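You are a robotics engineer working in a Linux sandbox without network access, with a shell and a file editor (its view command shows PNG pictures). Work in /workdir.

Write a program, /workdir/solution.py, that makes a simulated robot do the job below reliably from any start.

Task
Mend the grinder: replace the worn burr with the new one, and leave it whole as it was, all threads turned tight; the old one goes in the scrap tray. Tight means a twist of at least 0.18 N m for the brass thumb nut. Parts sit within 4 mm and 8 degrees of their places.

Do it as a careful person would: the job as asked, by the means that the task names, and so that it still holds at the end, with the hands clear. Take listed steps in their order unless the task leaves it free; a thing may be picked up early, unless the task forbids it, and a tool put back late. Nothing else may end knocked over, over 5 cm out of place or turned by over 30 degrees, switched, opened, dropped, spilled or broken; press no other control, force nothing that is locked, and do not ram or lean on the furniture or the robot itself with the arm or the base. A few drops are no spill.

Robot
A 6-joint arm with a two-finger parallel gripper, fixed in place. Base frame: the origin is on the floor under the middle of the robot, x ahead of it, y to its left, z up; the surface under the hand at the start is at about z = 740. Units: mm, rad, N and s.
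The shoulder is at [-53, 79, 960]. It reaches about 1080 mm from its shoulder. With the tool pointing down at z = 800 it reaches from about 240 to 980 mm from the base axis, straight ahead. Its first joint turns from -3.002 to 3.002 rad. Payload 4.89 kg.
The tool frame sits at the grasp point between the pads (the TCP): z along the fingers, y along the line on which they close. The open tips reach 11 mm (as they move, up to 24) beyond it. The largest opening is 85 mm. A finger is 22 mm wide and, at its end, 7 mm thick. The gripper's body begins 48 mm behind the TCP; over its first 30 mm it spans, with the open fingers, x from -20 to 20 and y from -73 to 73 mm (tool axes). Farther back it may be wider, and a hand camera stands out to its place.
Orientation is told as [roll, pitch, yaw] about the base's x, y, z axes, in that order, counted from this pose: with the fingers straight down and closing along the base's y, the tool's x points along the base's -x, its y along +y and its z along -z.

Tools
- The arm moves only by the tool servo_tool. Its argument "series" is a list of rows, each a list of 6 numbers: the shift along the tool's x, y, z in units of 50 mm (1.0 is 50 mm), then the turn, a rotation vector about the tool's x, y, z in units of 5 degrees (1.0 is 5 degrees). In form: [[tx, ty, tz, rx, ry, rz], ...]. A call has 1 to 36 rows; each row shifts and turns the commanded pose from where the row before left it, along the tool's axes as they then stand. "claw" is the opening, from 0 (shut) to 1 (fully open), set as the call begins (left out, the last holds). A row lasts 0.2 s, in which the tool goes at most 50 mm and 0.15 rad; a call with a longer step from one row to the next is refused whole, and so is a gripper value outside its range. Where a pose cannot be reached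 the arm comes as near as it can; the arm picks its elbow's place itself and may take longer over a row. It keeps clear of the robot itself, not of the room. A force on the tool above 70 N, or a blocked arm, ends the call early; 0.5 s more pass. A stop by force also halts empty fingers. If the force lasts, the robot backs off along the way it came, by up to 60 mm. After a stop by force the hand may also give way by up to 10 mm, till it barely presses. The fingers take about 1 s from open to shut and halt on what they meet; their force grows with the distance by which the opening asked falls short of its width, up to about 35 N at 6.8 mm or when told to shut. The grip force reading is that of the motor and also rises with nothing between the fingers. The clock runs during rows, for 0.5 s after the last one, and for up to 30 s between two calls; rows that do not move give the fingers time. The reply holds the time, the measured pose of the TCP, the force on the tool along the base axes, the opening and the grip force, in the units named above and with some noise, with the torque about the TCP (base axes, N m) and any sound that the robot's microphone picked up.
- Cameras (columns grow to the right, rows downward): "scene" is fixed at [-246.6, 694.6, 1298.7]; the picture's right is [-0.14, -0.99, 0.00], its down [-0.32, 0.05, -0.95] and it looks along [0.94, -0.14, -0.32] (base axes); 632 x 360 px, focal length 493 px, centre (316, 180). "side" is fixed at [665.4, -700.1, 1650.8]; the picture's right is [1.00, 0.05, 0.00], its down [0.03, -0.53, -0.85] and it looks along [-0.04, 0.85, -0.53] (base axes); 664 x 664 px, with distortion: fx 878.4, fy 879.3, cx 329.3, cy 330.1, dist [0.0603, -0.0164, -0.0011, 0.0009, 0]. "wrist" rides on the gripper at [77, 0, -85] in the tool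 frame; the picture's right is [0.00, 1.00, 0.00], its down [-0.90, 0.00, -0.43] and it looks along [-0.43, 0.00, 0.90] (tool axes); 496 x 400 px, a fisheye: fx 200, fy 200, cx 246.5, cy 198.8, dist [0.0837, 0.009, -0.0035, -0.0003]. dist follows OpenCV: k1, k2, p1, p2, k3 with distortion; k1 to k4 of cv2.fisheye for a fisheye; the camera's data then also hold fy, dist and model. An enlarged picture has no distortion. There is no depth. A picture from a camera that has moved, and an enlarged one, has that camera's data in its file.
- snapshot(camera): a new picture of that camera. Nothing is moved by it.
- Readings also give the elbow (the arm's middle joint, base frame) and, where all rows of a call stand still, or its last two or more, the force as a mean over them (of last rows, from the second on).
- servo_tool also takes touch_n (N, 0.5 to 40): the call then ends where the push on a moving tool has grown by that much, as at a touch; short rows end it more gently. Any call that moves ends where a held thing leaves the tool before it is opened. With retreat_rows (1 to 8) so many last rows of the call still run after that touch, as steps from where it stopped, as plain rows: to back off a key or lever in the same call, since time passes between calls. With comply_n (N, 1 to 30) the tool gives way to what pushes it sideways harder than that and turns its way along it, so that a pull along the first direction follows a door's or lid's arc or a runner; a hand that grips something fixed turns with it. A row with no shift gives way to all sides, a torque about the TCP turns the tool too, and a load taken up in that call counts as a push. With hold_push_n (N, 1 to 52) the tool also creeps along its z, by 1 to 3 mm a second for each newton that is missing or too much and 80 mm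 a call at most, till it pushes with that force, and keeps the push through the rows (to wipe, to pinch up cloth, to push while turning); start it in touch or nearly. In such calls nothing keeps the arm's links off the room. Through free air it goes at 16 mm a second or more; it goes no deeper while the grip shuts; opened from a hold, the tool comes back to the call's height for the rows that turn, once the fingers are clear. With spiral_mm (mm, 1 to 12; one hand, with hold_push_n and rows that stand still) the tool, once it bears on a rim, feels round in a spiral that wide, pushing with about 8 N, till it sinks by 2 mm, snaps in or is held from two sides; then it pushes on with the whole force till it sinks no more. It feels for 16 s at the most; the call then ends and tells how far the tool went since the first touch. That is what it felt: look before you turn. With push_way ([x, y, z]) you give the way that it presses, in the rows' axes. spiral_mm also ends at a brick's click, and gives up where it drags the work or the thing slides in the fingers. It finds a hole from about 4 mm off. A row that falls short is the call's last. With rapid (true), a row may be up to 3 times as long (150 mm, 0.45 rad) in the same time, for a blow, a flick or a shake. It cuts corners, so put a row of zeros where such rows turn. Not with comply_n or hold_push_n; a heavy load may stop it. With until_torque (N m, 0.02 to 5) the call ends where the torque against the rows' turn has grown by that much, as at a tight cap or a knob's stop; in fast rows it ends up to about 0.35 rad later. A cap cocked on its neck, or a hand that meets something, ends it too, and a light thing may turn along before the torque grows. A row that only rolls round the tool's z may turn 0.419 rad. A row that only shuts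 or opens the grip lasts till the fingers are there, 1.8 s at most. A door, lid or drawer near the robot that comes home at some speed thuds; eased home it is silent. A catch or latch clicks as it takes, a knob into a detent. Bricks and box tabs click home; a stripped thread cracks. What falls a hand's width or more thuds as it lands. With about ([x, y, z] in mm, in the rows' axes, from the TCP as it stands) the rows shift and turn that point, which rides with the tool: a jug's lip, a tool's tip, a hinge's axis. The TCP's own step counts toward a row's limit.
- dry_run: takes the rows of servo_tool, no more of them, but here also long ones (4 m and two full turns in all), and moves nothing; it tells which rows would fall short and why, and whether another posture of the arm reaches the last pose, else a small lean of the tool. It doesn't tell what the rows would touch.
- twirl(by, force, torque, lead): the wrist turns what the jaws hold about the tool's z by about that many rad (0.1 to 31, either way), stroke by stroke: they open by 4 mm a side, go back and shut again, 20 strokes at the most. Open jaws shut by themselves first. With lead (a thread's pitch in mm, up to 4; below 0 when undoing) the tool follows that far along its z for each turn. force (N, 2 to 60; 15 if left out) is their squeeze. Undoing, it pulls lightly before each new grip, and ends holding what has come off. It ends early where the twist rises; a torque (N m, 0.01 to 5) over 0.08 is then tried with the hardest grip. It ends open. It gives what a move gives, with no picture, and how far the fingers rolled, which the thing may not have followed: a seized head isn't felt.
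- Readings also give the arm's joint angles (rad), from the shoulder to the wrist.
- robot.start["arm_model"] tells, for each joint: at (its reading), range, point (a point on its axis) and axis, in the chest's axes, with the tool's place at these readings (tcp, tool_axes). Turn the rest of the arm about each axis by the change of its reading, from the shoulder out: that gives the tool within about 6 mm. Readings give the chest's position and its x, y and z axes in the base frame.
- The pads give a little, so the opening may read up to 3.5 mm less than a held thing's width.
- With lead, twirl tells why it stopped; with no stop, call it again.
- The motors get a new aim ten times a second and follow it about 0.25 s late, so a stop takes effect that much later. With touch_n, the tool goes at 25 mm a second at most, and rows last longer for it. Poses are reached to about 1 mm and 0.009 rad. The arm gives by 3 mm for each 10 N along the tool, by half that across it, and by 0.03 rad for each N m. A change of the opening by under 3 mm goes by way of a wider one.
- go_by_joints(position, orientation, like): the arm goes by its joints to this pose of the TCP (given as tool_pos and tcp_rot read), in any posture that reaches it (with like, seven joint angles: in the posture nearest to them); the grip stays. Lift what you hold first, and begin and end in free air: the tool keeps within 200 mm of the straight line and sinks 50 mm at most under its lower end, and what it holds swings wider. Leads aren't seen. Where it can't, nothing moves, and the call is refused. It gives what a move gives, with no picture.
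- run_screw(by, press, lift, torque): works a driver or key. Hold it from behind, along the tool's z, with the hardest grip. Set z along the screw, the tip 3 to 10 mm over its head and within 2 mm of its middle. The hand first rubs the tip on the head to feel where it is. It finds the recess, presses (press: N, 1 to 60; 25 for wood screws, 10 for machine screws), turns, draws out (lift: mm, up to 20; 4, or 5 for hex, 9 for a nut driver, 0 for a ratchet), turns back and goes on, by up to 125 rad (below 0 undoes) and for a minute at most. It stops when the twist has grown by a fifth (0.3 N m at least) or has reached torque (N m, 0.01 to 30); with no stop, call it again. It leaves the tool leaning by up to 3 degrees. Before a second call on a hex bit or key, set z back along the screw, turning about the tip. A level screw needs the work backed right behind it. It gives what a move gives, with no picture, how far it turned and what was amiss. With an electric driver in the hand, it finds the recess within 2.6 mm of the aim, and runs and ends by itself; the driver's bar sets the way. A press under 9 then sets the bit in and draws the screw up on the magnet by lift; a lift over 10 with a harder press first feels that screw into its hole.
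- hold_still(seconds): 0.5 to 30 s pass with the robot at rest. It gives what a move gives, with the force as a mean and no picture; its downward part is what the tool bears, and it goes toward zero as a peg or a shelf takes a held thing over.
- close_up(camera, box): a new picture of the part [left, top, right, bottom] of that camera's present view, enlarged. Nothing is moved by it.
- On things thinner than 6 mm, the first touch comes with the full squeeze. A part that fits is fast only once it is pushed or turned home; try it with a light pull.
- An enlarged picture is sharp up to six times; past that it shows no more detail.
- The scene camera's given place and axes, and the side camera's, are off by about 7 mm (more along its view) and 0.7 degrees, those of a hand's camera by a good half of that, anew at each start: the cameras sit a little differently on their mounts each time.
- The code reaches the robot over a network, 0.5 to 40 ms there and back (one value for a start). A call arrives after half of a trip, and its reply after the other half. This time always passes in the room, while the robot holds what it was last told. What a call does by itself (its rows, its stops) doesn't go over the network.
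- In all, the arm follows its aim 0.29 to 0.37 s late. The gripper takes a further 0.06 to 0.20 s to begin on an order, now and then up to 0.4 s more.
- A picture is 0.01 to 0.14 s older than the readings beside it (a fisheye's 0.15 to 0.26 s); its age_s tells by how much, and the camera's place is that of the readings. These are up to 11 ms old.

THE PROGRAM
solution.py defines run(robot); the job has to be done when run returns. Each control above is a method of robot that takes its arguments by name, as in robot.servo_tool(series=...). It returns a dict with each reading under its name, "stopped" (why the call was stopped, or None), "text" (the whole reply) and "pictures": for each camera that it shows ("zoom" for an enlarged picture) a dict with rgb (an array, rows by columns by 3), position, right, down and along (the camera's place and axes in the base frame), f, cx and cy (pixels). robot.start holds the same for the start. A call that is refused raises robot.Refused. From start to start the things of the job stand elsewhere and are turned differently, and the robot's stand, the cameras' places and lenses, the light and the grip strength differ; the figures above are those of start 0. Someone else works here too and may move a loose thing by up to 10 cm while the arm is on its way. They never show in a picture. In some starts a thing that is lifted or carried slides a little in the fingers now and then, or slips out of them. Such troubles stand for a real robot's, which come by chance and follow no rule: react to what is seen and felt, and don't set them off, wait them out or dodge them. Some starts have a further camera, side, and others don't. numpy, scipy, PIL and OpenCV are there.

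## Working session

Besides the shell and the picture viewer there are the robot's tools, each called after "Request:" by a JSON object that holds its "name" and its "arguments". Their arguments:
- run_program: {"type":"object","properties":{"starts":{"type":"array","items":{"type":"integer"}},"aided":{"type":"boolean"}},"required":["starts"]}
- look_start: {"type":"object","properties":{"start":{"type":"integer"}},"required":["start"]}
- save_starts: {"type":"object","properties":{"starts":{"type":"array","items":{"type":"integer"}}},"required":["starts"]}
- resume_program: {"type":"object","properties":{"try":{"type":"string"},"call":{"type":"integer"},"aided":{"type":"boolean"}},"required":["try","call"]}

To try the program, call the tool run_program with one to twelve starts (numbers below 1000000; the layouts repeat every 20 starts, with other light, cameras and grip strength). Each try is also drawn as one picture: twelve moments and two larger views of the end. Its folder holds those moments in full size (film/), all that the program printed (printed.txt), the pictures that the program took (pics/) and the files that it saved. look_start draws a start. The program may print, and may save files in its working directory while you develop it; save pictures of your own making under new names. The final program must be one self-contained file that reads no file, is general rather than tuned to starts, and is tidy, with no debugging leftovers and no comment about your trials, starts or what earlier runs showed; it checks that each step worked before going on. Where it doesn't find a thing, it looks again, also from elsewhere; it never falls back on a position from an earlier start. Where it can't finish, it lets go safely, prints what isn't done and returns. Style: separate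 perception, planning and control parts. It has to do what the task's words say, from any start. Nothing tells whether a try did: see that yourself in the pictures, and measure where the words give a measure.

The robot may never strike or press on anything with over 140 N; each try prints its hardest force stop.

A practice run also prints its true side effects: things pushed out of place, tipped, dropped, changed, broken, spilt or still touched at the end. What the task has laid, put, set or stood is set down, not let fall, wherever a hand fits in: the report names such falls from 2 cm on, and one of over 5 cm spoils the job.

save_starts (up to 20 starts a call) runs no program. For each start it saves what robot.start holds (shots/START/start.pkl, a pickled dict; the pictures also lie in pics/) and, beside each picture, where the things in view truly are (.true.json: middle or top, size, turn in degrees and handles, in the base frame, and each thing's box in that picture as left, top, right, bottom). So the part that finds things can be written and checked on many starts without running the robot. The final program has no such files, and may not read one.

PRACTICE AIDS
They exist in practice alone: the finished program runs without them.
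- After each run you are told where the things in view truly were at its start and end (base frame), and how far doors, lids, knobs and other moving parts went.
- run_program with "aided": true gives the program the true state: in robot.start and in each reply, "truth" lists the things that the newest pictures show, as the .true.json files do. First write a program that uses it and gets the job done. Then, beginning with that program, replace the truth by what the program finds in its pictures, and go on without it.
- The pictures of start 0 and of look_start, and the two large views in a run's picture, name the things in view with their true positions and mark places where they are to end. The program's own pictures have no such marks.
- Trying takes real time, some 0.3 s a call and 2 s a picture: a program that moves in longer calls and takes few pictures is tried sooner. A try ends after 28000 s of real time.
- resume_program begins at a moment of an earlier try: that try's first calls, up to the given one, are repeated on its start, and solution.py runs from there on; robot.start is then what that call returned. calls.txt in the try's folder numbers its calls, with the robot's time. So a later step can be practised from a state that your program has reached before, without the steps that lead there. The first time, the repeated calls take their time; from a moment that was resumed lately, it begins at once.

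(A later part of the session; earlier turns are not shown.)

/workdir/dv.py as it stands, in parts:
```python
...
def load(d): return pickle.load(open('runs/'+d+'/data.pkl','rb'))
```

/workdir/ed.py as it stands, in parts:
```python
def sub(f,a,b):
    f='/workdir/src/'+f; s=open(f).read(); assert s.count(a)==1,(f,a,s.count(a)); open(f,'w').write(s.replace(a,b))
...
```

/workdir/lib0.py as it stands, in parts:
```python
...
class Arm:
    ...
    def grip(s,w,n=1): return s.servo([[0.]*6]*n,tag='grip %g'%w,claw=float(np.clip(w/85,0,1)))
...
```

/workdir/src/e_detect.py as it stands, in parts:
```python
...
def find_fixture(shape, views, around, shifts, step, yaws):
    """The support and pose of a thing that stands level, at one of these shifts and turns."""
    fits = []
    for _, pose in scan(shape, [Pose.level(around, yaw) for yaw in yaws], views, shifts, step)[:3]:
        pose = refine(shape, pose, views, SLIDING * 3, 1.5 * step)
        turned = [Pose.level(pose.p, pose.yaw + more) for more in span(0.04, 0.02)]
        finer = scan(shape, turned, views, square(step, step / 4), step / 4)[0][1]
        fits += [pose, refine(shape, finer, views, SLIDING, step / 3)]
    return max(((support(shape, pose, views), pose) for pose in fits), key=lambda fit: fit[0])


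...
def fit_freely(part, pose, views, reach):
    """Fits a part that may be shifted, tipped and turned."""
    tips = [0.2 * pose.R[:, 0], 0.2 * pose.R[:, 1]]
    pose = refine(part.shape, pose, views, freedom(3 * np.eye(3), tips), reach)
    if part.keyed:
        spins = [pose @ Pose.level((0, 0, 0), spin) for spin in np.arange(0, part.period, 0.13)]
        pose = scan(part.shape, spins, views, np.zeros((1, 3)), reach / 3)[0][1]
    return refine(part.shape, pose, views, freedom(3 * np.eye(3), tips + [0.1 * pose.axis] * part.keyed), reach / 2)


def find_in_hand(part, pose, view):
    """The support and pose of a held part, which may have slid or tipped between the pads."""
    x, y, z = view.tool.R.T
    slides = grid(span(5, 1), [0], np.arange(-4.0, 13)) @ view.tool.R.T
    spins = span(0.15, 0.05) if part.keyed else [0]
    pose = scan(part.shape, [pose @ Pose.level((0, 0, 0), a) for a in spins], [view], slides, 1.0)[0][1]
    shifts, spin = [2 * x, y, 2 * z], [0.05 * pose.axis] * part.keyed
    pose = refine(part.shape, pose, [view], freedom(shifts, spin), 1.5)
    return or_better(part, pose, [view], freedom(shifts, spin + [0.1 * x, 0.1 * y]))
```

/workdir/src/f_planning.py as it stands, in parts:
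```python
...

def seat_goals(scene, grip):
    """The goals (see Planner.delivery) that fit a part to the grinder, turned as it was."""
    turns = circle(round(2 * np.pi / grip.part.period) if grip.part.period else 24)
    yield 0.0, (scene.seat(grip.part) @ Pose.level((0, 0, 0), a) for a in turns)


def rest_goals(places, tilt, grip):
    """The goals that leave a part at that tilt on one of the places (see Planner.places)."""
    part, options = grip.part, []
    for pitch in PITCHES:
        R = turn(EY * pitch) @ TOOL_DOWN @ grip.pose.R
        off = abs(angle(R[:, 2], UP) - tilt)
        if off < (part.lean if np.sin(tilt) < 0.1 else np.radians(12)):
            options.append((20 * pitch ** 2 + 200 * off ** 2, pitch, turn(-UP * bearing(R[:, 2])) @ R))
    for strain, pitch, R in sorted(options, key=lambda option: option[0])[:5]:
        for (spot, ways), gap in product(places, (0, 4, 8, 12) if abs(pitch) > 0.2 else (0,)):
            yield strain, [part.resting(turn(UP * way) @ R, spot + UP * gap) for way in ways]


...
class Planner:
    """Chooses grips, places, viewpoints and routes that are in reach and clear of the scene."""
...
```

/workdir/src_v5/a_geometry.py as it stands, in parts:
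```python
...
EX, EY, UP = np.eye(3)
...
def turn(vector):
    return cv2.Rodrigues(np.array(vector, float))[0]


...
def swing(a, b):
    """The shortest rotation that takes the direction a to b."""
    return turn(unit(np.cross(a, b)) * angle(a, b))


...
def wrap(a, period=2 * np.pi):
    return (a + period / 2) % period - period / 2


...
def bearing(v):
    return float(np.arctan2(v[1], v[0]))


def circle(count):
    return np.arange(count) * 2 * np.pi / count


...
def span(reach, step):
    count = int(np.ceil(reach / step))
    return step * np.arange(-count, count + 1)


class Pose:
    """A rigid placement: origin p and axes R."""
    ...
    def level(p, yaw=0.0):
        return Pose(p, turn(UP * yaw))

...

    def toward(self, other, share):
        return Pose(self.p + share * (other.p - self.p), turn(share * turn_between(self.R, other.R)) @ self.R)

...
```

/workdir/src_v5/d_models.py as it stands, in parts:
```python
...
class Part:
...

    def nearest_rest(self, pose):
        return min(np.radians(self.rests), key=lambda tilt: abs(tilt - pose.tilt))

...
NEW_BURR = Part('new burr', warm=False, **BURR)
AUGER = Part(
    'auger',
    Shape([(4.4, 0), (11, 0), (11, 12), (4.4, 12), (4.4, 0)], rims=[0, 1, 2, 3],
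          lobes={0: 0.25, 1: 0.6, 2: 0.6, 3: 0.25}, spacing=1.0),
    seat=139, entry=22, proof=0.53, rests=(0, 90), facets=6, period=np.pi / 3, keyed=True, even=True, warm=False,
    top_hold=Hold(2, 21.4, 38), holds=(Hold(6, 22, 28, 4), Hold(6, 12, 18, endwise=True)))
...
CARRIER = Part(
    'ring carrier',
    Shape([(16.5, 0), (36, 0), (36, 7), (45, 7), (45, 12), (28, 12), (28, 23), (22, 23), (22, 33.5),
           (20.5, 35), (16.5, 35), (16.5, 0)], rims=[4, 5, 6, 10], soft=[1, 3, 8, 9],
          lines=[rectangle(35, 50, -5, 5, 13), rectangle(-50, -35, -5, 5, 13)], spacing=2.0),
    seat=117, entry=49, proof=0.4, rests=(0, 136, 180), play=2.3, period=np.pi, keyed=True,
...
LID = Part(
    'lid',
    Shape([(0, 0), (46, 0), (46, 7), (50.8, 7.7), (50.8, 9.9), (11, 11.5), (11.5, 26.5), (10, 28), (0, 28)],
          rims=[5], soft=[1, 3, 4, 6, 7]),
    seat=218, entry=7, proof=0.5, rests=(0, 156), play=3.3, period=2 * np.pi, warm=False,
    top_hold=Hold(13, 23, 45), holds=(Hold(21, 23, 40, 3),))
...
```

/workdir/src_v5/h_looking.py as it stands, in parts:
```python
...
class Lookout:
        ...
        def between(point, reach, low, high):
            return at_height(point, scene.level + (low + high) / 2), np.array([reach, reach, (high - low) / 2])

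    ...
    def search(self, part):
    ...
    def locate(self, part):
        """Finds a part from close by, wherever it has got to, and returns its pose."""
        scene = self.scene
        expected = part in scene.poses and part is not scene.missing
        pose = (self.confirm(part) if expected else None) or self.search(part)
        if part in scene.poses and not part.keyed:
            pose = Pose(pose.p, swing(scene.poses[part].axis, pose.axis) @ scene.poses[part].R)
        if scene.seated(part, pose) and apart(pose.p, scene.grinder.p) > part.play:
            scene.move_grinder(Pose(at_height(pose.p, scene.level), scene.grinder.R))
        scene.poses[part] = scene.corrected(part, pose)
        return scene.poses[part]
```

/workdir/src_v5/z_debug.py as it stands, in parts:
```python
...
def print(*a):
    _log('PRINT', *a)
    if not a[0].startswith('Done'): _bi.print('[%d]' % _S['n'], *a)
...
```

Request:
{"name": "run_program", "arguments": {"starts": [140,141,142,143,144,146,147,154,155,157,158,159], "aided": true}}

```text
start 140: the program ran to its end; ended at 1084 s after 347 calls; force stops 0; side effects: none; picture: runs/030_start140/film.png
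truly, at the start (base frame, mm): new burr middle [573.0, 485.0, 752.0], turned -158.0 degrees; ring carrier middle [689.0, 456.0, 874.0], turned -45.0 degrees; hopper gasket middle [689.0, 456.0, 874.0], turned -45.0 degrees; grinder hopper middle [689.0, 456.0, 922.0], turned -45.0 degrees; grinder lid middle [689.0, 456.0, 972.0], turned -45.0 degrees; scrap tray top [944.0, 286.0, 744.0], turned -45.0 degrees
truly, at the end (base frame, mm): new burr middle [690.0, 456.0, 867.0], turned -144.0 degrees; ring carrier middle [689.0, 456.0, 874.0], turned -44.0 degrees; hopper gasket middle [689.0, 456.0, 874.0], turned -44.0 degrees; grinder hopper middle [689.0, 455.0, 922.0], turned -47.0 degrees; grinder lid middle [689.0, 456.0, 972.0], turned -45.0 degrees; worn burr middle [919.0, 284.0, 756.0], turned -42.0 degrees; scrap tray top [944.0, 286.0, 744.0], turned -45.0 degrees

start 141: the program ran to its end; ended at 988 s after 330 calls; force stops 0; side effects: none; picture: runs/030_start141/film.png
truly, at the start (base frame, mm): new burr middle [403.0, 489.0, 752.0], turned -35.0 degrees; ring carrier middle [583.0, 421.0, 874.0], turned -45.0 degrees; hopper gasket middle [583.0, 421.0, 874.0], turned -45.0 degrees; grinder hopper middle [583.0, 421.0, 922.0], turned -45.0 degrees; grinder lid middle [583.0, 421.0, 972.0], turned -45.0 degrees; scrap tray top [838.0, 251.0, 744.0], turned -45.0 degrees; coffee grinder middle [562.0, 400.0, 821.0], turned -45.0 degrees
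truly, at the end (base frame, mm): new burr middle [584.0, 421.0, 867.0], turned -50.0 degrees; ring carrier middle [583.0, 421.0, 874.0], turned -46.0 degrees; hopper gasket middle [583.0, 421.0, 874.0], turned -46.0 degrees; grinder hopper middle [583.0, 420.0, 922.0], turned -45.0 degrees; grinder lid middle [583.0, 421.0, 972.0], turned -45.0 degrees; worn burr middle [838.0, 251.0, 756.0], turned -59.0 degrees; scrap tray top [838.0, 251.0, 744.0], turned -45.0 degrees

start 142: the program ran to its end; ended at 1255 s after 410 calls; force stops 0; side effects: none; picture: runs/030_start142/film.png
truly, at the start (base frame, mm): new burr middle [770.0, 105.0, 752.0], turned 81.0 degrees; ring carrier middle [660.0, -15.0, 874.0], turned -90.0 degrees; hopper gasket middle [660.0, -15.0, 874.0], turned -90.0 degrees; grinder hopper middle [660.0, -15.0, 922.0], turned -90.0 degrees; grinder lid middle [660.0, -15.0, 972.0], turned -90.0 degrees; scrap tray top [720.0, -315.0, 744.0], turned -90.0 degrees
truly, at the end (base frame, mm): new burr middle [660.0, -16.0, 867.0], turned -95.0 degrees; ring carrier middle [661.0, -15.0, 874.0], turned -91.0 degrees; hopper gasket middle [661.0, -15.0, 874.0], turned -91.0 degrees; grinder hopper middle [661.0, -16.0, 922.0], turned -91.0 degrees; grinder lid middle [661.0, -15.0, 972.0], turned -91.0 degrees; worn burr middle [719.0, -315.0, 756.0], turned -116.0 degrees; scrap tray top [720.0, -315.0, 744.0], turned -90.0 degrees; coffee grinder middle [631.0, -15.0, 821.0], turned -90.0 degrees
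[231] Trying again: the part slipped out of the fingers.

start 143: the program ran to its end; ended at 1024 s after 353 calls; force stops 0; side effects: none; picture: runs/030_start143/film.png
truly, at the start (base frame, mm): new burr middle [594.0, 451.0, 752.0], turned 86.0 degrees; ring carrier middle [654.0, 350.0, 874.0], turned -45.0 degrees; hopper gasket middle [654.0, 350.0, 874.0], turned -45.0 degrees; grinder hopper middle [654.0, 350.0, 922.0], turned -45.0 degrees; grinder lid middle [654.0, 350.0, 972.0], turned -45.0 degrees; scrap tray top [909.0, 180.0, 744.0], turned -45.0 degrees
truly, at the end (base frame, mm): new burr middle [654.0, 349.0, 867.0], turned 147.0 degrees; ring carrier middle [654.0, 349.0, 874.0], turned -45.0 degrees; hopper gasket middle [654.0, 349.0, 874.0], turned -45.0 degrees; grinder hopper middle [654.0, 350.0, 922.0], turned -46.0 degrees; grinder lid middle [653.0, 350.0, 972.0], turned -46.0 degrees; worn burr middle [908.0, 180.0, 756.0], turned -60.0 degrees; scrap tray top [909.0, 180.0, 744.0], turned -45.0 degrees

start 144: the program ran to its end; ended at 1057 s after 367 calls; force stops 0; side effects: none; picture: runs/030_start144/film.png
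truly, at the start (base frame, mm): new burr middle [471.0, 385.0, 752.0], turned -171.0 degrees; ring carrier middle [654.0, 421.0, 874.0], turned -45.0 degrees; hopper gasket middle [654.0, 421.0, 874.0], turned -45.0 degrees; grinder hopper middle [654.0, 421.0, 922.0], turned -45.0 degrees; grinder lid middle [654.0, 421.0, 972.0], turned -45.0 degrees; scrap tray top [909.0, 251.0, 744.0], turned -45.0 degrees
truly, at the end (base frame, mm): new burr middle [654.0, 420.0, 867.0], turned -171.0 degrees; ring carrier middle [654.0, 422.0, 874.0], turned -45.0 degrees; hopper gasket middle [654.0, 422.0, 874.0], turned -46.0 degrees; grinder hopper middle [655.0, 422.0, 922.0], turned -44.0 degrees; grinder lid middle [655.0, 422.0, 972.0], turned -45.0 degrees; worn burr middle [906.0, 248.0, 756.0], turned -75.0 degrees; scrap tray top [909.0, 251.0, 744.0], turned -45.0 degrees
[285] Trying again: the part slipped out of the fingers.

start 146: the program ran to its end; ended at 1029 s after 341 calls; force stops 0; side effects: none; picture: runs/030_start146/film.png
truly, at the start (base frame, mm): new burr middle [522.0, 527.0, 752.0], turned -90.0 degrees; ring carrier middle [619.0, 456.0, 874.0], turned -45.0 degrees; hopper gasket middle [619.0, 456.0, 874.0], turned -45.0 degrees; grinder hopper middle [619.0, 456.0, 922.0], turned -45.0 degrees; grinder lid middle [619.0, 456.0, 972.0], turned -45.0 degrees; scrap tray top [873.0, 286.0, 744.0], turned -45.0 degrees
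truly, at the end (base frame, mm): new burr middle [619.0, 457.0, 867.0], turned -42.0 degrees; ring carrier middle [618.0, 456.0, 874.0], turned -45.0 degrees; hopper gasket middle [618.0, 456.0, 874.0], turned -45.0 degrees; grinder hopper middle [618.0, 456.0, 922.0], turned -47.0 degrees; grinder lid middle [619.0, 456.0, 972.0], turned -45.0 degrees; worn burr middle [874.0, 287.0, 756.0], turned -72.0 degrees; scrap tray top [873.0, 286.0, 744.0], turned -45.0 degrees

start 147: the program ran to its end; ended at 1003 s after 337 calls; force stops 0; side effects: none; picture: runs/030_start147/film.png
truly, at the start (base frame, mm): new burr middle [274.0, 518.0, 752.0], turned 108.0 degrees; ring carrier middle [619.0, 527.0, 874.0], turned -45.0 degrees; hopper gasket middle [619.0, 527.0, 874.0], turned -45.0 degrees; grinder hopper middle [619.0, 527.0, 922.0], turned -45.0 degrees; grinder lid middle [619.0, 527.0, 972.0], turned -45.0 degrees; scrap tray top [873.0, 357.0, 744.0], turned -45.0 degrees
truly, at the end (base frame, mm): new burr middle [618.0, 527.0, 867.0], turned 75.0 degrees; ring carrier middle [619.0, 527.0, 874.0], turned -45.0 degrees; hopper gasket middle [619.0, 527.0, 874.0], turned -45.0 degrees; grinder hopper middle [619.0, 527.0, 922.0], turned -45.0 degrees; grinder lid middle [619.0, 527.0, 972.0], turned -45.0 degrees; worn burr middle [873.0, 357.0, 756.0], turned -54.0 degrees; scrap tray top [873.0, 357.0, 744.0], turned -45.0 degrees

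start 154: the program ran to its end; ended at 1118 s after 374 calls; force stops 0; side effects: none; picture: runs/030_start154/film.png
truly, at the start (base frame, mm): new burr middle [556.0, -47.0, 752.0], turned -91.0 degrees; ring carrier middle [660.0, -165.0, 874.0], turned -90.0 degrees; hopper gasket middle [660.0, -165.0, 874.0], turned -90.0 degrees; grinder hopper middle [660.0, -165.0, 922.0], turned -90.0 degrees; grinder lid middle [660.0, -165.0, 972.0], turned -90.0 degrees; scrap tray top [720.0, -465.0, 744.0], turned -90.0 degrees; coffee grinder middle [631.0, -165.0, 821.0], turned -90.0 degrees
truly, at the end (base frame, mm): new burr middle [660.0, -165.0, 867.0], turned -105.0 degrees; ring carrier middle [660.0, -165.0, 874.0], turned -90.0 degrees; hopper gasket middle [660.0, -165.0, 874.0], turned -91.0 degrees; grinder hopper middle [660.0, -165.0, 922.0], turned -90.0 degrees; grinder lid middle [660.0, -166.0, 972.0], turned -90.0 degrees; worn burr middle [717.0, -465.0, 756.0], turned -118.0 degrees; scrap tray top [720.0, -465.0, 744.0], turned -90.0 degrees; coffee grinder middle [631.0, -165.0, 821.0], turned -90.0 degrees
[326] Trying again: the fingers missed the lid.

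start 155: the program ran to its end; ended at 1005 s after 335 calls; force stops 0; side effects: none; picture: runs/030_start155/film.png
truly, at the start (base frame, mm): new burr middle [449.0, 296.0, 752.0], turned -35.0 degrees; ring carrier middle [619.0, 385.0, 874.0], turned -45.0 degrees; hopper gasket middle [619.0, 385.0, 874.0], turned -45.0 degrees; grinder hopper middle [619.0, 385.0, 922.0], turned -45.0 degrees; grinder lid middle [619.0, 385.0, 972.0], turned -45.0 degrees; scrap tray top [873.0, 216.0, 744.0], turned -45.0 degrees
truly, at the end (base frame, mm): new burr middle [619.0, 385.0, 867.0], turned -19.0 degrees; ring carrier middle [619.0, 386.0, 874.0], turned -46.0 degrees; hopper gasket middle [619.0, 386.0, 874.0], turned -46.0 degrees; grinder hopper middle [620.0, 386.0, 922.0], turned -46.0 degrees; grinder lid middle [618.0, 386.0, 972.0], turned -46.0 degrees; worn burr middle [873.0, 216.0, 756.0], turned -72.0 degrees; scrap tray top [873.0, 216.0, 744.0], turned -45.0 degrees

start 157: the program ran to its end; ended at 1040 s after 347 calls; force stops 0; side effects: none; picture: runs/030_start157/film.png
truly, at the start (base frame, mm): new burr middle [292.0, 436.0, 752.0], turned -58.0 degrees; ring carrier middle [583.0, 491.0, 874.0], turned -45.0 degrees; hopper gasket middle [583.0, 491.0, 874.0], turned -45.0 degrees; grinder hopper middle [583.0, 491.0, 922.0], turned -45.0 degrees; grinder lid middle [583.0, 491.0, 972.0], turned -45.0 degrees; scrap tray top [838.0, 322.0, 744.0], turned -45.0 degrees
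truly, at the end (base frame, mm): new burr middle [583.0, 492.0, 867.0], turned -78.0 degrees; ring carrier middle [584.0, 491.0, 874.0], turned -45.0 degrees; hopper gasket middle [584.0, 491.0, 874.0], turned -45.0 degrees; grinder hopper middle [584.0, 491.0, 922.0], turned -48.0 degrees; grinder lid middle [583.0, 491.0, 972.0], turned -45.0 degrees; worn burr middle [838.0, 322.0, 756.0], turned -72.0 degrees; scrap tray top [838.0, 322.0, 744.0], turned -45.0 degrees

start 158: the program ran to its end; ended at 970 s after 330 calls; force stops 0; side effects: none; picture: runs/030_start158/film.png
truly, at the start (base frame, mm): new burr middle [625.0, 288.0, 752.0], turned -140.0 degrees; ring carrier middle [660.0, -15.0, 874.0], turned -90.0 degrees; hopper gasket middle [660.0, -15.0, 874.0], turned -90.0 degrees; grinder hopper middle [660.0, -15.0, 922.0], turned -90.0 degrees; grinder lid middle [660.0, -15.0, 972.0], turned -90.0 degrees; scrap tray top [720.0, -315.0, 744.0], turned -90.0 degrees
truly, at the end (base frame, mm): new burr middle [660.0, -15.0, 867.0], turned -170.0 degrees; ring carrier middle [660.0, -15.0, 874.0], turned -91.0 degrees; hopper gasket middle [660.0, -15.0, 874.0], turned -90.0 degrees; grinder hopper middle [661.0, -16.0, 922.0], turned -90.0 degrees; grinder lid middle [661.0, -15.0, 972.0], turned -91.0 degrees; worn burr middle [719.0, -316.0, 756.0], turned -97.0 degrees; scrap tray top [720.0, -315.0, 744.0], turned -90.0 degrees; coffee grinder middle [630.0, -15.0, 821.0], turned -90.0 degrees

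start 159: the program ran to its end; ended at 1115 s after 381 calls; force stops 0; side effects: none; picture: runs/030_start159/film.png
truly, at the start (base frame, mm): new burr middle [516.0, 502.0, 752.0], turned -21.0 degrees; ring carrier middle [619.0, 456.0, 874.0], turned -45.0 degrees; hopper gasket middle [619.0, 456.0, 874.0], turned -45.0 degrees; grinder hopper middle [619.0, 456.0, 922.0], turned -45.0 degrees; grinder lid middle [619.0, 456.0, 972.0], turned -45.0 degrees; scrap tray top [873.0, 287.0, 744.0], turned -45.0 degrees
truly, at the end (base frame, mm): new burr middle [619.0, 457.0, 867.0], turned 38.0 degrees; ring carrier middle [619.0, 457.0, 874.0], turned -44.0 degrees; hopper gasket middle [619.0, 457.0, 874.0], turned -44.0 degrees; grinder hopper middle [619.0, 456.0, 922.0], turned -47.0 degrees; grinder lid middle [619.0, 457.0, 972.0], turned -49.0 degrees; worn burr middle [870.0, 285.0, 756.0], turned -77.0 degrees; scrap tray top [873.0, 287.0, 744.0], turned -45.0 degrees
[302] Trying again: the part slipped out of the fingers.
```

```bash
cd /workdir; cat /tmp/re28.log; cat ev.sh; ./ev.sh 030_start154 315 340 200; for r in runs/030_*; do echo $r $(grep CALIBRATE $r/log.txt | cut -c1-160); done; python3 - <<'E'
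import pickle,numpy as np
o=pickle.load(open('/tmp/re28.pkl','rb'))
for name in sorted({x[3] for x in o}):
    T=sorted(x[8] for x in o if x[3]==name and x[5]<6); F=sorted(((x[8],x[0][-3:],x[1],x[2],round(x[5])) for x in o if x[3]==name and x[5]>=6),reverse=True)
    print(name,'true',np.round(T[:6],2),len(T),'false',[(round(f[0],2),)+f[1:] for f in F[:5]])
E
```

```text
#!/bin/bash
# ev.sh run from to : events only
awk -v a=$2 -v b=$3 '{n=substr($1,2)+0; if (n>=a && n<=b) print}' runs/$1/log.txt | grep -v "^\[[0-9 ]*\]   \." | sed 's/  */ /g; s/ true yaw/ ty/; s/FIND_//' | cut -c1-${4:-170}
[317 996] PART hopper v2 q 0.74 [ 660.34 -165.14 879.68] yaw -89.7 tilt 0.0 ERR [ 0.34 -0.14 0.18] ty -90.0 tilt 0 (@317)
[317 996] PRINT Done: fit the hopper.
[321 1002] PART lid v2 q 0.92 [ 851.48 -131.18 739.68] yaw -82.5 tilt 0.0 ERR [-0.52 -0.18 -0.32] ty -84.0 tilt 0 (@321)
[321 1002] PICKUP lid top ('[ 851.48 -131.18 776.64] yaw 157.5 tilt 180.0', 23, 'choice', 0)
[326 1013] PRINT Trying again: the fingers missed the lid.
[331 1019] PART lid v2 q 0.11 [ 860.44 -119.18 739.68] yaw -82.5 tilt 0.0 ERR [-17.56 61.82 -0.32] ty -83.0 tilt 0 (@331)
[340 1041] ANYHOW lid v4 at [-32. 191. 34.] reach 34 q 0.49 G[ 3. 209. 40.] [ 861.84 -156.19 785.79] yaw 57.8 tilt 117.3 ERR [-8.7 14.85 25.37] ty -83.0 tilt 0 (@340)
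runs/030_start140 [21 32] CALIBRATE mount [ 76.14 -3.44 -78.85] lid [689.5 456.07 957.52] q 0.94 ERR [ 0.5 0.07 -0.48] true yaw -45.0 tilt 0 (@21)
runs/030_start141 [23 34] CALIBRATE mount [ 76.3 -3.37 -81.38] lid [583.27 420.96 957.74] q 0.91 ERR [ 0.27 -0.04 -0.26] true yaw -45.0 tilt 0 (@23)
runs/030_start142 [23 34] CALIBRATE mount [ 78.66 2.54 -81.55] lid [659.97 -15.21 957.59] q 0.92 ERR [-0.03 -0.21 -0.41] true yaw -90.0 tilt 0 (@23)
runs/030_start143 [23 34] CALIBRATE mount [ 77.83 -3.69 -90.58] lid [654. 349.98 958.11] q 0.95 ERR [ 0. -0.02 0.11] true yaw -45.0 tilt 0 (@23)
runs/030_start144 [23 34] CALIBRATE mount [ 76.5 3.56 -88.2 ] lid [653.96 420.88 958.18] q 0.92 ERR [-0.04 -0.12 0.18] true yaw -45.0 tilt 0 (@23)
runs/030_start146 [23 34] CALIBRATE mount [ 81.85 2. -92.38] lid [618.74 456.13 957.59] q 0.92 ERR [-0.26 0.13 -0.41] true yaw -45.0 tilt 0 (@23)
runs/030_start147 [21 32] CALIBRATE mount [ 76.74 0.66 -82.94] lid [618.59 526.98 957.84] q 0.94 ERR [-0.41 -0.02 -0.16] true yaw -45.0 tilt 0 (@21)
runs/030_start154 [23 34] CALIBRATE mount [ 77.86 1.74 -85.92] lid [ 659.99 -164.94 957.68] q 0.93 ERR [-0.01 0.06 -0.32] true yaw -90.0 tilt 0 (@23)
runs/030_start155 [23 35] CALIBRATE mount [ 82.59 -0.14 -90.18] lid [618.5 385.52 957.79] q 0.93 ERR [-0.5 0.52 -0.21] true yaw -45.0 tilt 0 (@23)
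runs/030_start157 [23 34] CALIBRATE mount [ 78.71 -0.56 -82.88] lid [583.32 491.59 958.1 ] q 0.91 ERR [0.32 0.59 0.1 ] true yaw -45.0 tilt 0 (@23)
runs/030_start158 [23 34] CALIBRATE mount [ 73.14 -0.61 -73.75] lid [660.05 -15.23 958.45] q 0.91 ERR [ 0.05 -0.23 0.45] true yaw -90.0 tilt 0 (@23)
runs/030_start159 [21 32] CALIBRATE mount [ 81.75 4.55 -80.49] lid [618.57 456.43 956.72] q 0.87 ERR [-0.43 0.43 -1.28] true yaw -45.0 tilt 0 (@21)
auger true [0.71 0.73 0.75 0.77 0.77 0.78] 21 false []
hopper true [0.48 0.5  0.5  0.52 0.52 0.52] 74 false [(np.float64(0.26), '132', 99, 'ANYHOW', 167), (np.float64(0.25), '134', 442, 'ANYHOW', 184)]
lid true [0.89 0.92 0.92 0.92 0.92 0.93] 36 false []
new burr true [0.63 0.66 0.66 0.66 0.67 0.67] 32 false [(np.float64(0.43), '133', 176, 'ANYHOW', 94), (np.float64(0.42), '133', 170, 'ANYHOW', 267), (np.float64(0.33), '133', 222, 'ANYHOW', 23), (np.float64(0.31), '133', 111, 'ANYHOW', 254), (np.float64(0.29), '133', 102, 'ANYHOW', 289)]
ring carrier true [0.6  0.6  0.61 0.61 0.62 0.66] 38 false []
thumb nut true [0.75 0.77 0.79 0.79 0.8  0.8 ] 51 false []
worn burr true [0.67 0.67 0.82 0.84 0.84 0.86] 10 false []
```

```bash
cd /workdir && cat > t35.py <<'E'
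import re,glob,sys,numpy as np,collections
T=collections.defaultdict(list);F=collections.defaultdict(list)
for pat in sys.argv[1:]:
  for f in sorted(glob.glob('runs/%s/log.txt'%pat)):
    for l in open(f):
        m=re.match(r'\[(\d+) \d+\] FIND_(PART|ANYHOW|IN_HAND) (.*?) (?:v\d|q)',l)
        if not m: continue
        q=float(re.search(r' q (\S+)',l)[1]); e=re.search(r'ERR \[(.*?)\]',l)
        if not e: 
            if q>0: F[m[3],m[2]+'?'].append((q,f.split('/')[1][-7:],m[1],-1))
            continue
        err=np.linalg.norm([float(x) for x in e[1].split()])
        (T if err<5 else F)[m[3],m[2]].append((q,f.split('/')[1][-3:],m[1],round(err)))
for k in sorted(set(T)|set(F)):
    print(k,'true n=%d'%len(T[k]),[t[0] for t in sorted(T[k])[:5]],'false',sorted(F[k],reverse=True)[:4])
E
python3 t35.py '030_*'; ./ev.sh 030_start154 340 362 200; grep -h FIXTURE runs/030_*/log.txt | awk '{print $4, $6}' | sort | awk '{a[$1]=a[$1]" "$2} END{for(k in a) print k, a[k]}'
```

```text
('auger', 'ANYHOW') true n=1 [0.85] false [(0.22, '157', '225', 82)]
('auger', 'IN_HAND') true n=25 [0.77, 0.8, 0.82, 0.82, 0.82] false []
('auger', 'PART') true n=48 [0.64, 0.68, 0.68, 0.69, 0.69] false [(0.07, '157', '217', 9)]
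('hopper', 'IN_HAND') true n=24 [0.58, 0.59, 0.6, 0.6, 0.6] false []
('hopper', 'PART') true n=49 [0.52, 0.53, 0.54, 0.55, 0.57] false []
('lid', 'ANYHOW') true n=2 [0.97, 0.98] false [(0.49, '154', '340', 31)]
('lid', 'IN_HAND') true n=24 [0.86, 0.89, 0.89, 0.89, 0.9] false []
('lid', 'PART') true n=48 [0.87, 0.92, 0.92, 0.93, 0.93] false [(0.11, '154', '331', 64)]
('new burr', 'ANYHOW') true n=13 [0.76, 0.76, 0.82, 0.83, 0.86] false [(0.22, '142', '241', 272)]
('new burr', 'IN_HAND') true n=14 [0.84, 0.87, 0.88, 0.88, 0.88] false []
('new burr', 'PART') true n=27 [0.63, 0.65, 0.67, 0.72, 0.73] false []
('ring carrier', 'ANYHOW') true n=2 [0.75, 0.84] false [(0.31, '144', '295', 190)]
('ring carrier', 'IN_HAND') true n=24 [0.69, 0.72, 0.73, 0.74, 0.76] false []
('ring carrier', 'PART') true n=50 [0.61, 0.64, 0.64, 0.65, 0.66] false []
('thumb nut', 'IN_HAND') true n=24 [0.85, 0.85, 0.87, 0.87, 0.87] false []
('thumb nut', 'PART') true n=95 [0.73, 0.77, 0.8, 0.8, 0.8] false []
('worn burr', 'IN_HAND') true n=12 [0.81, 0.81, 0.84, 0.85, 0.85] false []
('worn burr', 'PART') true n=24 [0.61, 0.63, 0.65, 0.66, 0.71] false []
[340 1041] ANYHOW lid v4 at [-32. 191. 34.] reach 34 q 0.49 G[ 3. 209. 40.] [ 861.84 -156.19 785.79] yaw 57.8 tilt 117.3 ERR [-8.7 14.85 25.37] ty -83.0 tilt 0 (@340)
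[342 1051] STRANGE_SPOTS [array([ 877., -179.])]
[350 1068] ANYHOW lid v4 at [ 17. 217. 34.] reach 34 q 0.97 G[ 18. 218. 13.] [ 878.1 -180.68 738.55] yaw -0.3 tilt 0.1 ERR [ 0.1 0.3 -1.45] ty -83.0 tilt 0 (@350)
[354 1079] PART hopper v2 q 0.76 [ 660.34 -165.24 879.68] yaw -89.7 tilt 0.0 ERR [ 0.34 -0.24 0.18] ty -90.0 tilt 0 (@354)
[358 1085] PART lid v2 q 0.94 [ 877.86 -180.4 739.68] yaw -82.5 tilt 0.0 ERR [-0.14 0.6 -0.32] ty -83.0 tilt 0 (@358)
[358 1085] PICKUP lid top ('[ 877.86 -180.4 776.64] yaw 157.5 tilt 180.0', 23, 'choice', 0)
GRINDER_TOP  0.66 0.69 0.69 0.70 0.71 0.71 0.72 0.72 0.72 0.73 0.74 0.74 0.76
GRINDER_BODY  0.41 0.46 0.46 0.47 0.48 0.48 0.49 0.49 0.50 0.52 0.53 0.53 0.55 0.55 0.56 0.56 0.57 0.57 0.57 0.58 0.58 0.58 0.58 0.59 0.60 0.60 0.62 0.62 0.63 0.63 0.65 0.68 0.68 0.74 0.74 0.76 0.81 0.81 0.81 0.81 0.81 0.83 0.86 0.87 0.87 0.88 0.89 0.89
CARD  0.78 0.79 0.81 0.82 0.82 0.83 0.84 0.84 0.87 0.87 0.88 0.88
TRAY  0.70 0.75 0.77 0.77 0.78 0.78 0.80 0.80 0.82 0.82 0.83 0.83 0.83 0.84 0.85 0.85 0.85 0.86 0.86 0.86 0.87 0.87 0.88 0.91 0.92 0.92 0.93 0.94 0.97 0.97 0.97 0.98 0.98 0.98 0.99 0.99
```

```bash
cd /workdir && ./ev.sh 030_start142 222 330 190; ./ev.sh 030_start159 296 340 190;  ./ev.sh 030_start144 280 320 190
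```

```text
[225 739] PART new burr v2 q 0.82 [769.88 104.88 739.59] yaw 0.3 tilt 0.0 ERR [-0.12 -0.12 -0.41] ty 81.0 tilt 0 (@225)
[225 739] PICKUP new burr top ('[769.88 104.88 764.57] yaw -179.7 tilt 180.0', 35, 'choice', 0)
[231 755] PRINT Trying again: the part slipped out of the fingers.
[241 776] ANYHOW new burr v4 at [ 0. 0. 148.] reach 62 q 0.22 G[ 20. -26. 129.] [643.43 -27.42 867.36] yaw -40.3 tilt 82.0 ERR [ 188.39 -158.14 117.03] ty -75.0 tilt 0 (@241)
[243 786] STRANGE_SPOTS [array([449., 117.]), array([ 616., -179.])]
[251 804] ANYHOW new burr v4 at [-131. -212. 19.] reach 21 q 0.86 G[-137. -215. 12.] [445.83 122.93 739.67] yaw 0.2 tilt 0.2 ERR [-0.19 -0.1 -0.33] ty -75.0 tilt 0 (@251)
[255 814] FIXTURE GRINDER_TOP q 0.72 [660.09 -15.2 739.59] yaw -89.9 tilt 0.0
[259 820] PART new burr v2 q 0.88 [445.79 123.19 739.59] yaw -10.5 tilt 0.0 ERR [-0.21 0.19 -0.41] ty -75.0 tilt 0 (@259)
[259 820] PICKUP new burr top ('[445.79 123.19 764.57] yaw -175.5 tilt 180.0', 35, 'choice', 0)
[266 838] IN_HAND new burr q 0.91 slid [0.37 0.27 0.14] tipped 0.0 spin 0.0 ERR [-0.2 0.63 -0.22] ty -95.0 tilt 0 (@266)
[267 840] BRING new burr height 879.7
[274 854] PART new burr v2 q 0.83 [659.93 -15.32 854.59] yaw -30.0 tilt 0.0 ERR [-0.07 0.68 -0.41] ty -95.0 tilt 0 (@274)
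[274 854] PRINT Done: fit the new burr.
[278 860] PART auger v2 q 0.78 [459.88 -15.03 739.59] yaw -100.0 tilt 0.0 ERR [-0.12 -0.03 -0.41] ty -100.0 tilt 0 (@278)
[278 860] PICKUP auger top ('[459.88 -15.03 765.63] yaw 140.0 tilt 180.0', 21.4, 'choice', 0)
[285 876] IN_HAND auger q 0.86 slid [-0.53 0.19 -0.45] tipped 0.0 spin -0.6 ERR [ 0.16 0.1 -0.7 ] ty -91.0 tilt 0 (@285)
[286 878] BRING auger height 904.2
[295 898] PART auger v2 q 0.68 [660.7 -14.51 878.59] yaw -98.7 tilt 0.0 ERR [-0.3 0.49 -0.41] ty -99.0 tilt 0 (@295)
[295 898] MOVE_GRINDER [660.7 -14.51 739.59] yaw -90.2 tilt 0.0
[295 898] PICKUP auger top ('[660.7 -14.51 904.63] yaw 141.3 tilt 180.0', 21.4, 'choice', 0)
[302 913] IN_HAND auger q 0.88 slid [-1.7 0.14 -0.4 ] tipped 0.0 spin -5.8 ERR [ 0.65 -0.59 -1.65] ty -96.0 tilt 1 (@302)
[304 917] BRING auger height 904.2
[315 935] PART auger v2 q 0.80 [660.71 -15.07 878.59] yaw -91.2 tilt 0.0 ERR [-0.29 -0.07 -0.41] ty -90.0 tilt 0 (@315)
[315 935] PRINT Done: fit the auger.
[319 942] PART thumb nut v2 q 0.95 [ 680.41 -155. 739.59] yaw 25.3 tilt 0.0 ERR [-0.59 0. 0.09] ty -147.0 tilt 0 (@319)
[319 942] PICKUP thumb nut top ('[ 680.41 -155. 767.3 ] yaw -124.7 tilt 180.0', 27, 'choice', 0)
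[326 959] IN_HAND thumb nut q 0.93 slid [-0.22 0.21 -0.97] tipped 0.0 spin 0.0 ERR [ 0.05 0.29 -0.24] ty 142.0 tilt 1 (@326)
[327 961] BRING thumb nut height 917.3
[296 919] PART ring carrier v2 q 0.79 [358.56 436.8 738.72] yaw -22.6 tilt 0.0 ERR [-0.44 -0.2 -0.78] ty -23.0 tilt 0 (@296)
[296 919] PICKUP ring carrier top ('[358.56 436.8 785.53] yaw -142.6 tilt 180.0', 44, 'choice', 0)
[302 932] PRINT Trying again: the part slipped out of the fingers.
[306 939] STRANGE_SPOTS [array([356., 437.])]
[314 956] ANYHOW ring carrier v4 at [-172. -199. 32.] reach 32 q 0.84 G[-171. -197. 17.] [358.07 436.96 738.63] yaw 156.7 tilt 0.2 ERR [ 0.1 -0.08 -0.87] ty -23.0 tilt 0 (@314)
[318 973] PART thumb nut v2 q 0.85 [618.93 456.7 889.72] yaw 105.8 tilt 0.0 ERR [-0.07 0.7 -0.78] ty -157.0 tilt 0 (@318)
[318 973] MOVE_GRINDER [618.93 456.7 738.72] yaw -44.9 tilt 0.0
[322 979] PART ring carrier v2 q 0.78 [357.9 436.95 738.72] yaw 156.6 tilt 0.0 ERR [-0.1 -0.05 -0.78] ty -23.0 tilt 0 (@322)
[322 979] PICKUP ring carrier top ('[357.9 436.95 785.53] yaw -143.4 tilt 180.0', 44, 'choice', 0)
[329 995] IN_HAND ring carrier q 0.74 slid [ 0.01 0.11 -0.06] tipped 0.0 spin -6.1 ERR [ 0.45 0.43 -1.15] ty -45.0 tilt 0 (@329)
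[331 999] BRING ring carrier height 902.5
[285 872] PRINT Trying again: the part slipped out of the fingers.
[295 894] ANYHOW ring carrier v4 at [ 0. 0. 156.] reach 62 q 0.31 G[ 4. -8. 134.] [653.59 418.84 857.75] yaw 120.4 tilt 19.1 ERR [ 85.41 126.56 113.29] ty -55.0 tilt 7 (@295)
[297 908] STRANGE_SPOTS [array([562., 283.])]
[305 928] ANYHOW ring carrier v4 at [ 32. -163. 32.] reach 32 q 0.75 G[ 32. -158. 21.] [567.31 288.92 743.96] yaw 124.8 tilt 7.3 ERR [-0.28 0.38 0.32] ty -55.0 tilt 7 (@305)
[309 944] PART thumb nut v2 q 0.80 [654.13 421.46 891.18] yaw 57.7 tilt 0.0 ERR [0.13 0.46 0.68] ty -101.0 tilt 0 (@309)
[309 944] MOVE_GRINDER [654.13 421.46 740.18] yaw -44.8 tilt 0.0
[313 949] PART ring carrier v2 q 0.67 [567.08 288.52 744.76] yaw 124.5 tilt 7.3 ERR [-0.52 -0.02 1.11] ty -55.0 tilt 7 (@313)
[313 949] PICKUP ring carrier top ('[562.78 284.41 791.18] yaw -160.7 tilt 172.7', 44, 'choice', 0)
[320 966] IN_HAND ring carrier q 0.73 slid [-0.17 0.34 0.04] tipped 0.0 spin 0.5 ERR [0.11 0.6 0.45] ty -45.0 tilt 0 (@320)
```

```bash
cd /workdir && cat show.py; for r in runs/030_*; do echo $r $(grep "GRINDER_BODY" $r/log.txt | awk '{print $6"/"$(NF-2)}'); done; python3 show.py 400 030_start159:294,296,308,310,312,314; grep -h "PART auger" runs/030_*/log.txt | awk '{for(i=1;i<=NF;i++) if($i=="true") printf "%s ", $(i+2); if (NR%4==0) print ""}'
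```

```text
from pt import *
# show.py size run:n,n,n run:n ...
ims=[];L=[]
for a in sys.argv[2:]:
    run,ns=a.split(':'); D=pics(run)
    for n in ns.split(','):
        ks=[k for k in D if int(n.split('-')[0])<=k<=int(n.split('-')[-1])]
        for k in ks: ims.append(D[k]['pic']['rgb']); L.append('%s %d'%(run,k))
size=int(sys.argv[1]); sheet(ims,min(len(ims),1500//size),size=size,labels=L,gamma=0.8)
runs/030_start140 0.57/44.9 0.68/134.3 0.62/-134.9 0.87/-44.7
runs/030_start141 0.47/44.6 0.60/133.9 0.53/-135.0 0.81/-44.4
runs/030_start142 0.49/0.1 0.58/95.8 0.81/-90.2 0.81/-90.2
runs/030_start143 0.46/45.7 0.58/136.7 0.55/-134.6 0.76/-44.8
runs/030_start144 0.41/44.6 0.48/128.0 0.46/-135.3 0.74/-44.8
runs/030_start146 0.48/26.6 0.63/131.6 0.49/-136.6 0.74/-44.5
runs/030_start147 0.57/45.3 0.65/133.5 0.57/-134.7 0.89/-44.2
runs/030_start154 0.58/87.6 0.58/87.6 0.81/-89.4 0.81/-89.4
runs/030_start155 0.53/45.1 0.50/126.0 0.52/-135.6 0.83/-44.4
runs/030_start157 0.55/44.9 0.63/135.9 0.56/-135.1 0.86/-45.1
runs/030_start158 0.59/0.1 0.68/92.9 0.88/-89.8 0.89/-89.8
runs/030_start159 0.56/44.9 0.60/129.4 0.62/-135.7 0.87/-44.9
-45.0 -29.0 -29.0 -45.0 
-45.0 -80.0 -80.0 -46.0 
-90.0 -100.0 -100.0 -99.0 
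-90.0 -45.0 -56.0 -56.0 
-51.0 -45.0 -17.0 -17.0 
-46.0 -45.0 -7.0 -7.0 
-47.0 -45.0 -66.0 -66.0 
-45.0 -90.0 -71.0 -71.0 
-90.0 -45.0 -61.0 -61.0 
-45.0 -45.0 -5.0 -5.0 
15.0 -90.0 -21.0 -21.0 
-90.0 -45.0 -17.0 -17.0 
-46.0 
```

View /tmp/m.png

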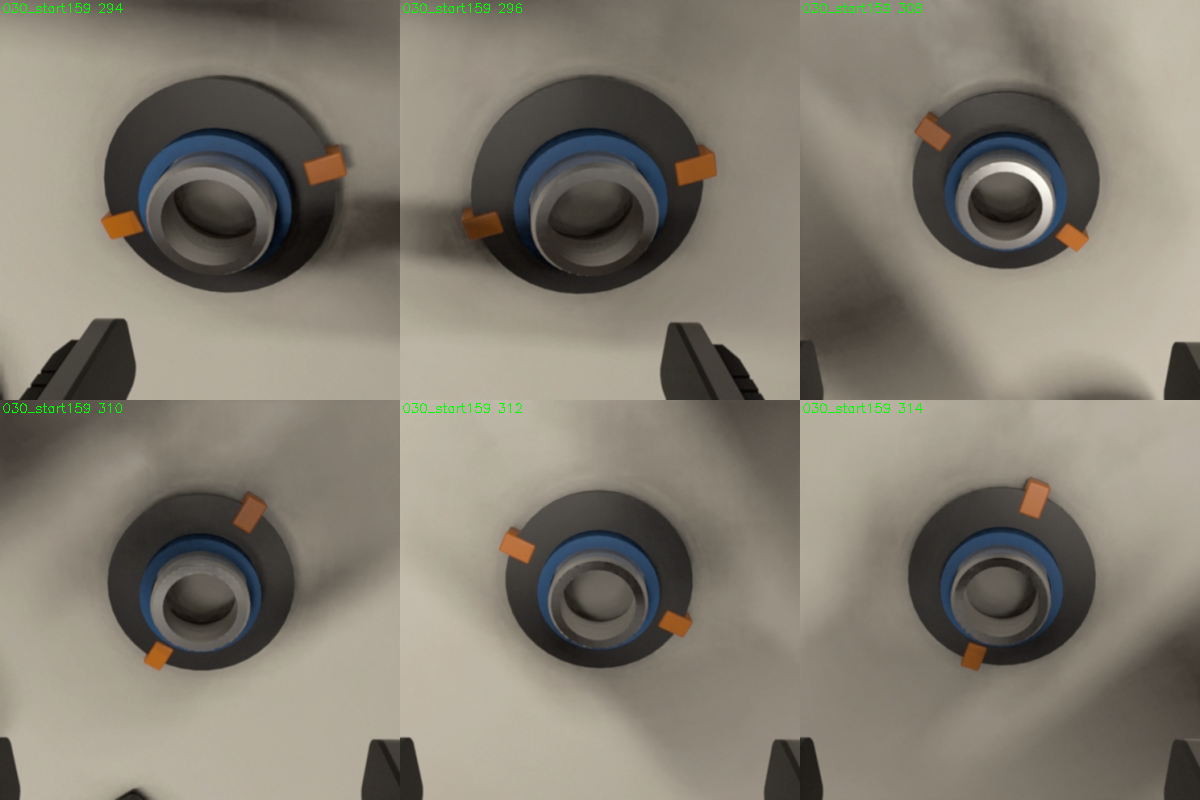

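```bash
cd /workdir && python3 - <<'E'
from ed import *
sub('d_models.py',"seat=218, entry=7, proof=0.5,","seat=218, entry=7, proof=0.65,")
sub('d_models.py',"""    def nearest_rest(self, pose):
""","""    def turned_like(self, pose, former):
        \"\"\"The pose, spun about its axis toward the former one as far as it then looks the same.\"\"\"
        spin = bearing(swing(former.axis, pose.axis) @ former.R[:, 0] @ pose.R)
        return pose.spun(spin - wrap(spin, self.period) if self.keyed else spin)

    def nearest_rest(self, pose):
""")
sub('a_geometry.py',"""    def toward(self, other, share):
""","""    def spun(self, by):
        return Pose(self.p, self.R @ turn(UP * by))

    def toward(self, other, share):
""")
sub('h_looking.py',"""        if part in scene.poses and not part.keyed:
            pose = Pose(pose.p, swing(scene.poses[part].axis, pose.axis) @ scene.poses[part].R)
""","""        pose = part.turned_like(pose, scene.poses.get(part, pose))
""")
between('f_planning.py',"def seat_goals","def rest_goals",'''def seat_goals(scene, grip):
    """The goals (see Planner.delivery) that fit a part to the grinder: turned as it was, or to sit the same."""
    seat, period = scene.seat(grip.part), grip.part.period
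    if period:
        yield 0.0, [seat]
    yield 0.0, [seat.spun(by) for by in circle(round(2 * np.pi / period) if period else 24)]


''')
sub('e_detect.py',"spins = [pose @ Pose.level((0, 0, 0), spin) for spin in np.arange(0, part.period, 0.13)]","spins = [pose.spun(by) for by in np.arange(0, part.period, 0.13)]")
sub('e_detect.py',"[pose @ Pose.level((0, 0, 0), a) for a in spins]","[pose.spun(by) for by in spins]")
sub('e_detect.py',"turned = [Pose.level(pose.p, pose.yaw + more) for more in span(0.04, 0.02)]","turned = [pose.spun(by) for by in span(0.04, 0.02)]")
E
python3 - <<'E'
from pt import *
rng=np.random.default_rng(0)
for part in (CARRIER,AUGER,LID,NEW_BURR):
    a=Pose.level((0,0,0),0.3); b=Pose.level((5,5,0),0.3+np.pi+0.2)
    print(part.name, np.degrees(part.turned_like(b,a).yaw), np.degrees(part.turned_like(b,b).yaw), np.degrees(b.yaw))
    c=Pose((0,0,0),np.diag([1.,-1,-1])); r=part.turned_like(c,a); print(r.R.round(2).tolist())
E
./build.sh src/z_debug.py
```

```text
ring carrier 28.647889756541122 -151.35211024345884 -151.35211024345884
[[1.0, 0.0, 0.0], [0.0, -1.0, 0.0], [0.0, 0.0, -1.0]]
auger 28.647889756541147 -151.35211024345884 -151.35211024345884
[[1.0, 0.0, 0.0], [0.0, -1.0, 0.0], [0.0, 0.0, -1.0]]
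lid 17.1887338539247 -151.35211024345884 -151.35211024345884
[[0.96, 0.3, 0.0], [0.3, -0.96, 0.0], [0.0, 0.0, -1.0]]
new burr 17.1887338539247 -151.35211024345884 -151.35211024345884
[[0.96, 0.3, 0.0], [0.3, -0.96, 0.0], [0.0, 0.0, -1.0]]
2012 solution.py
```

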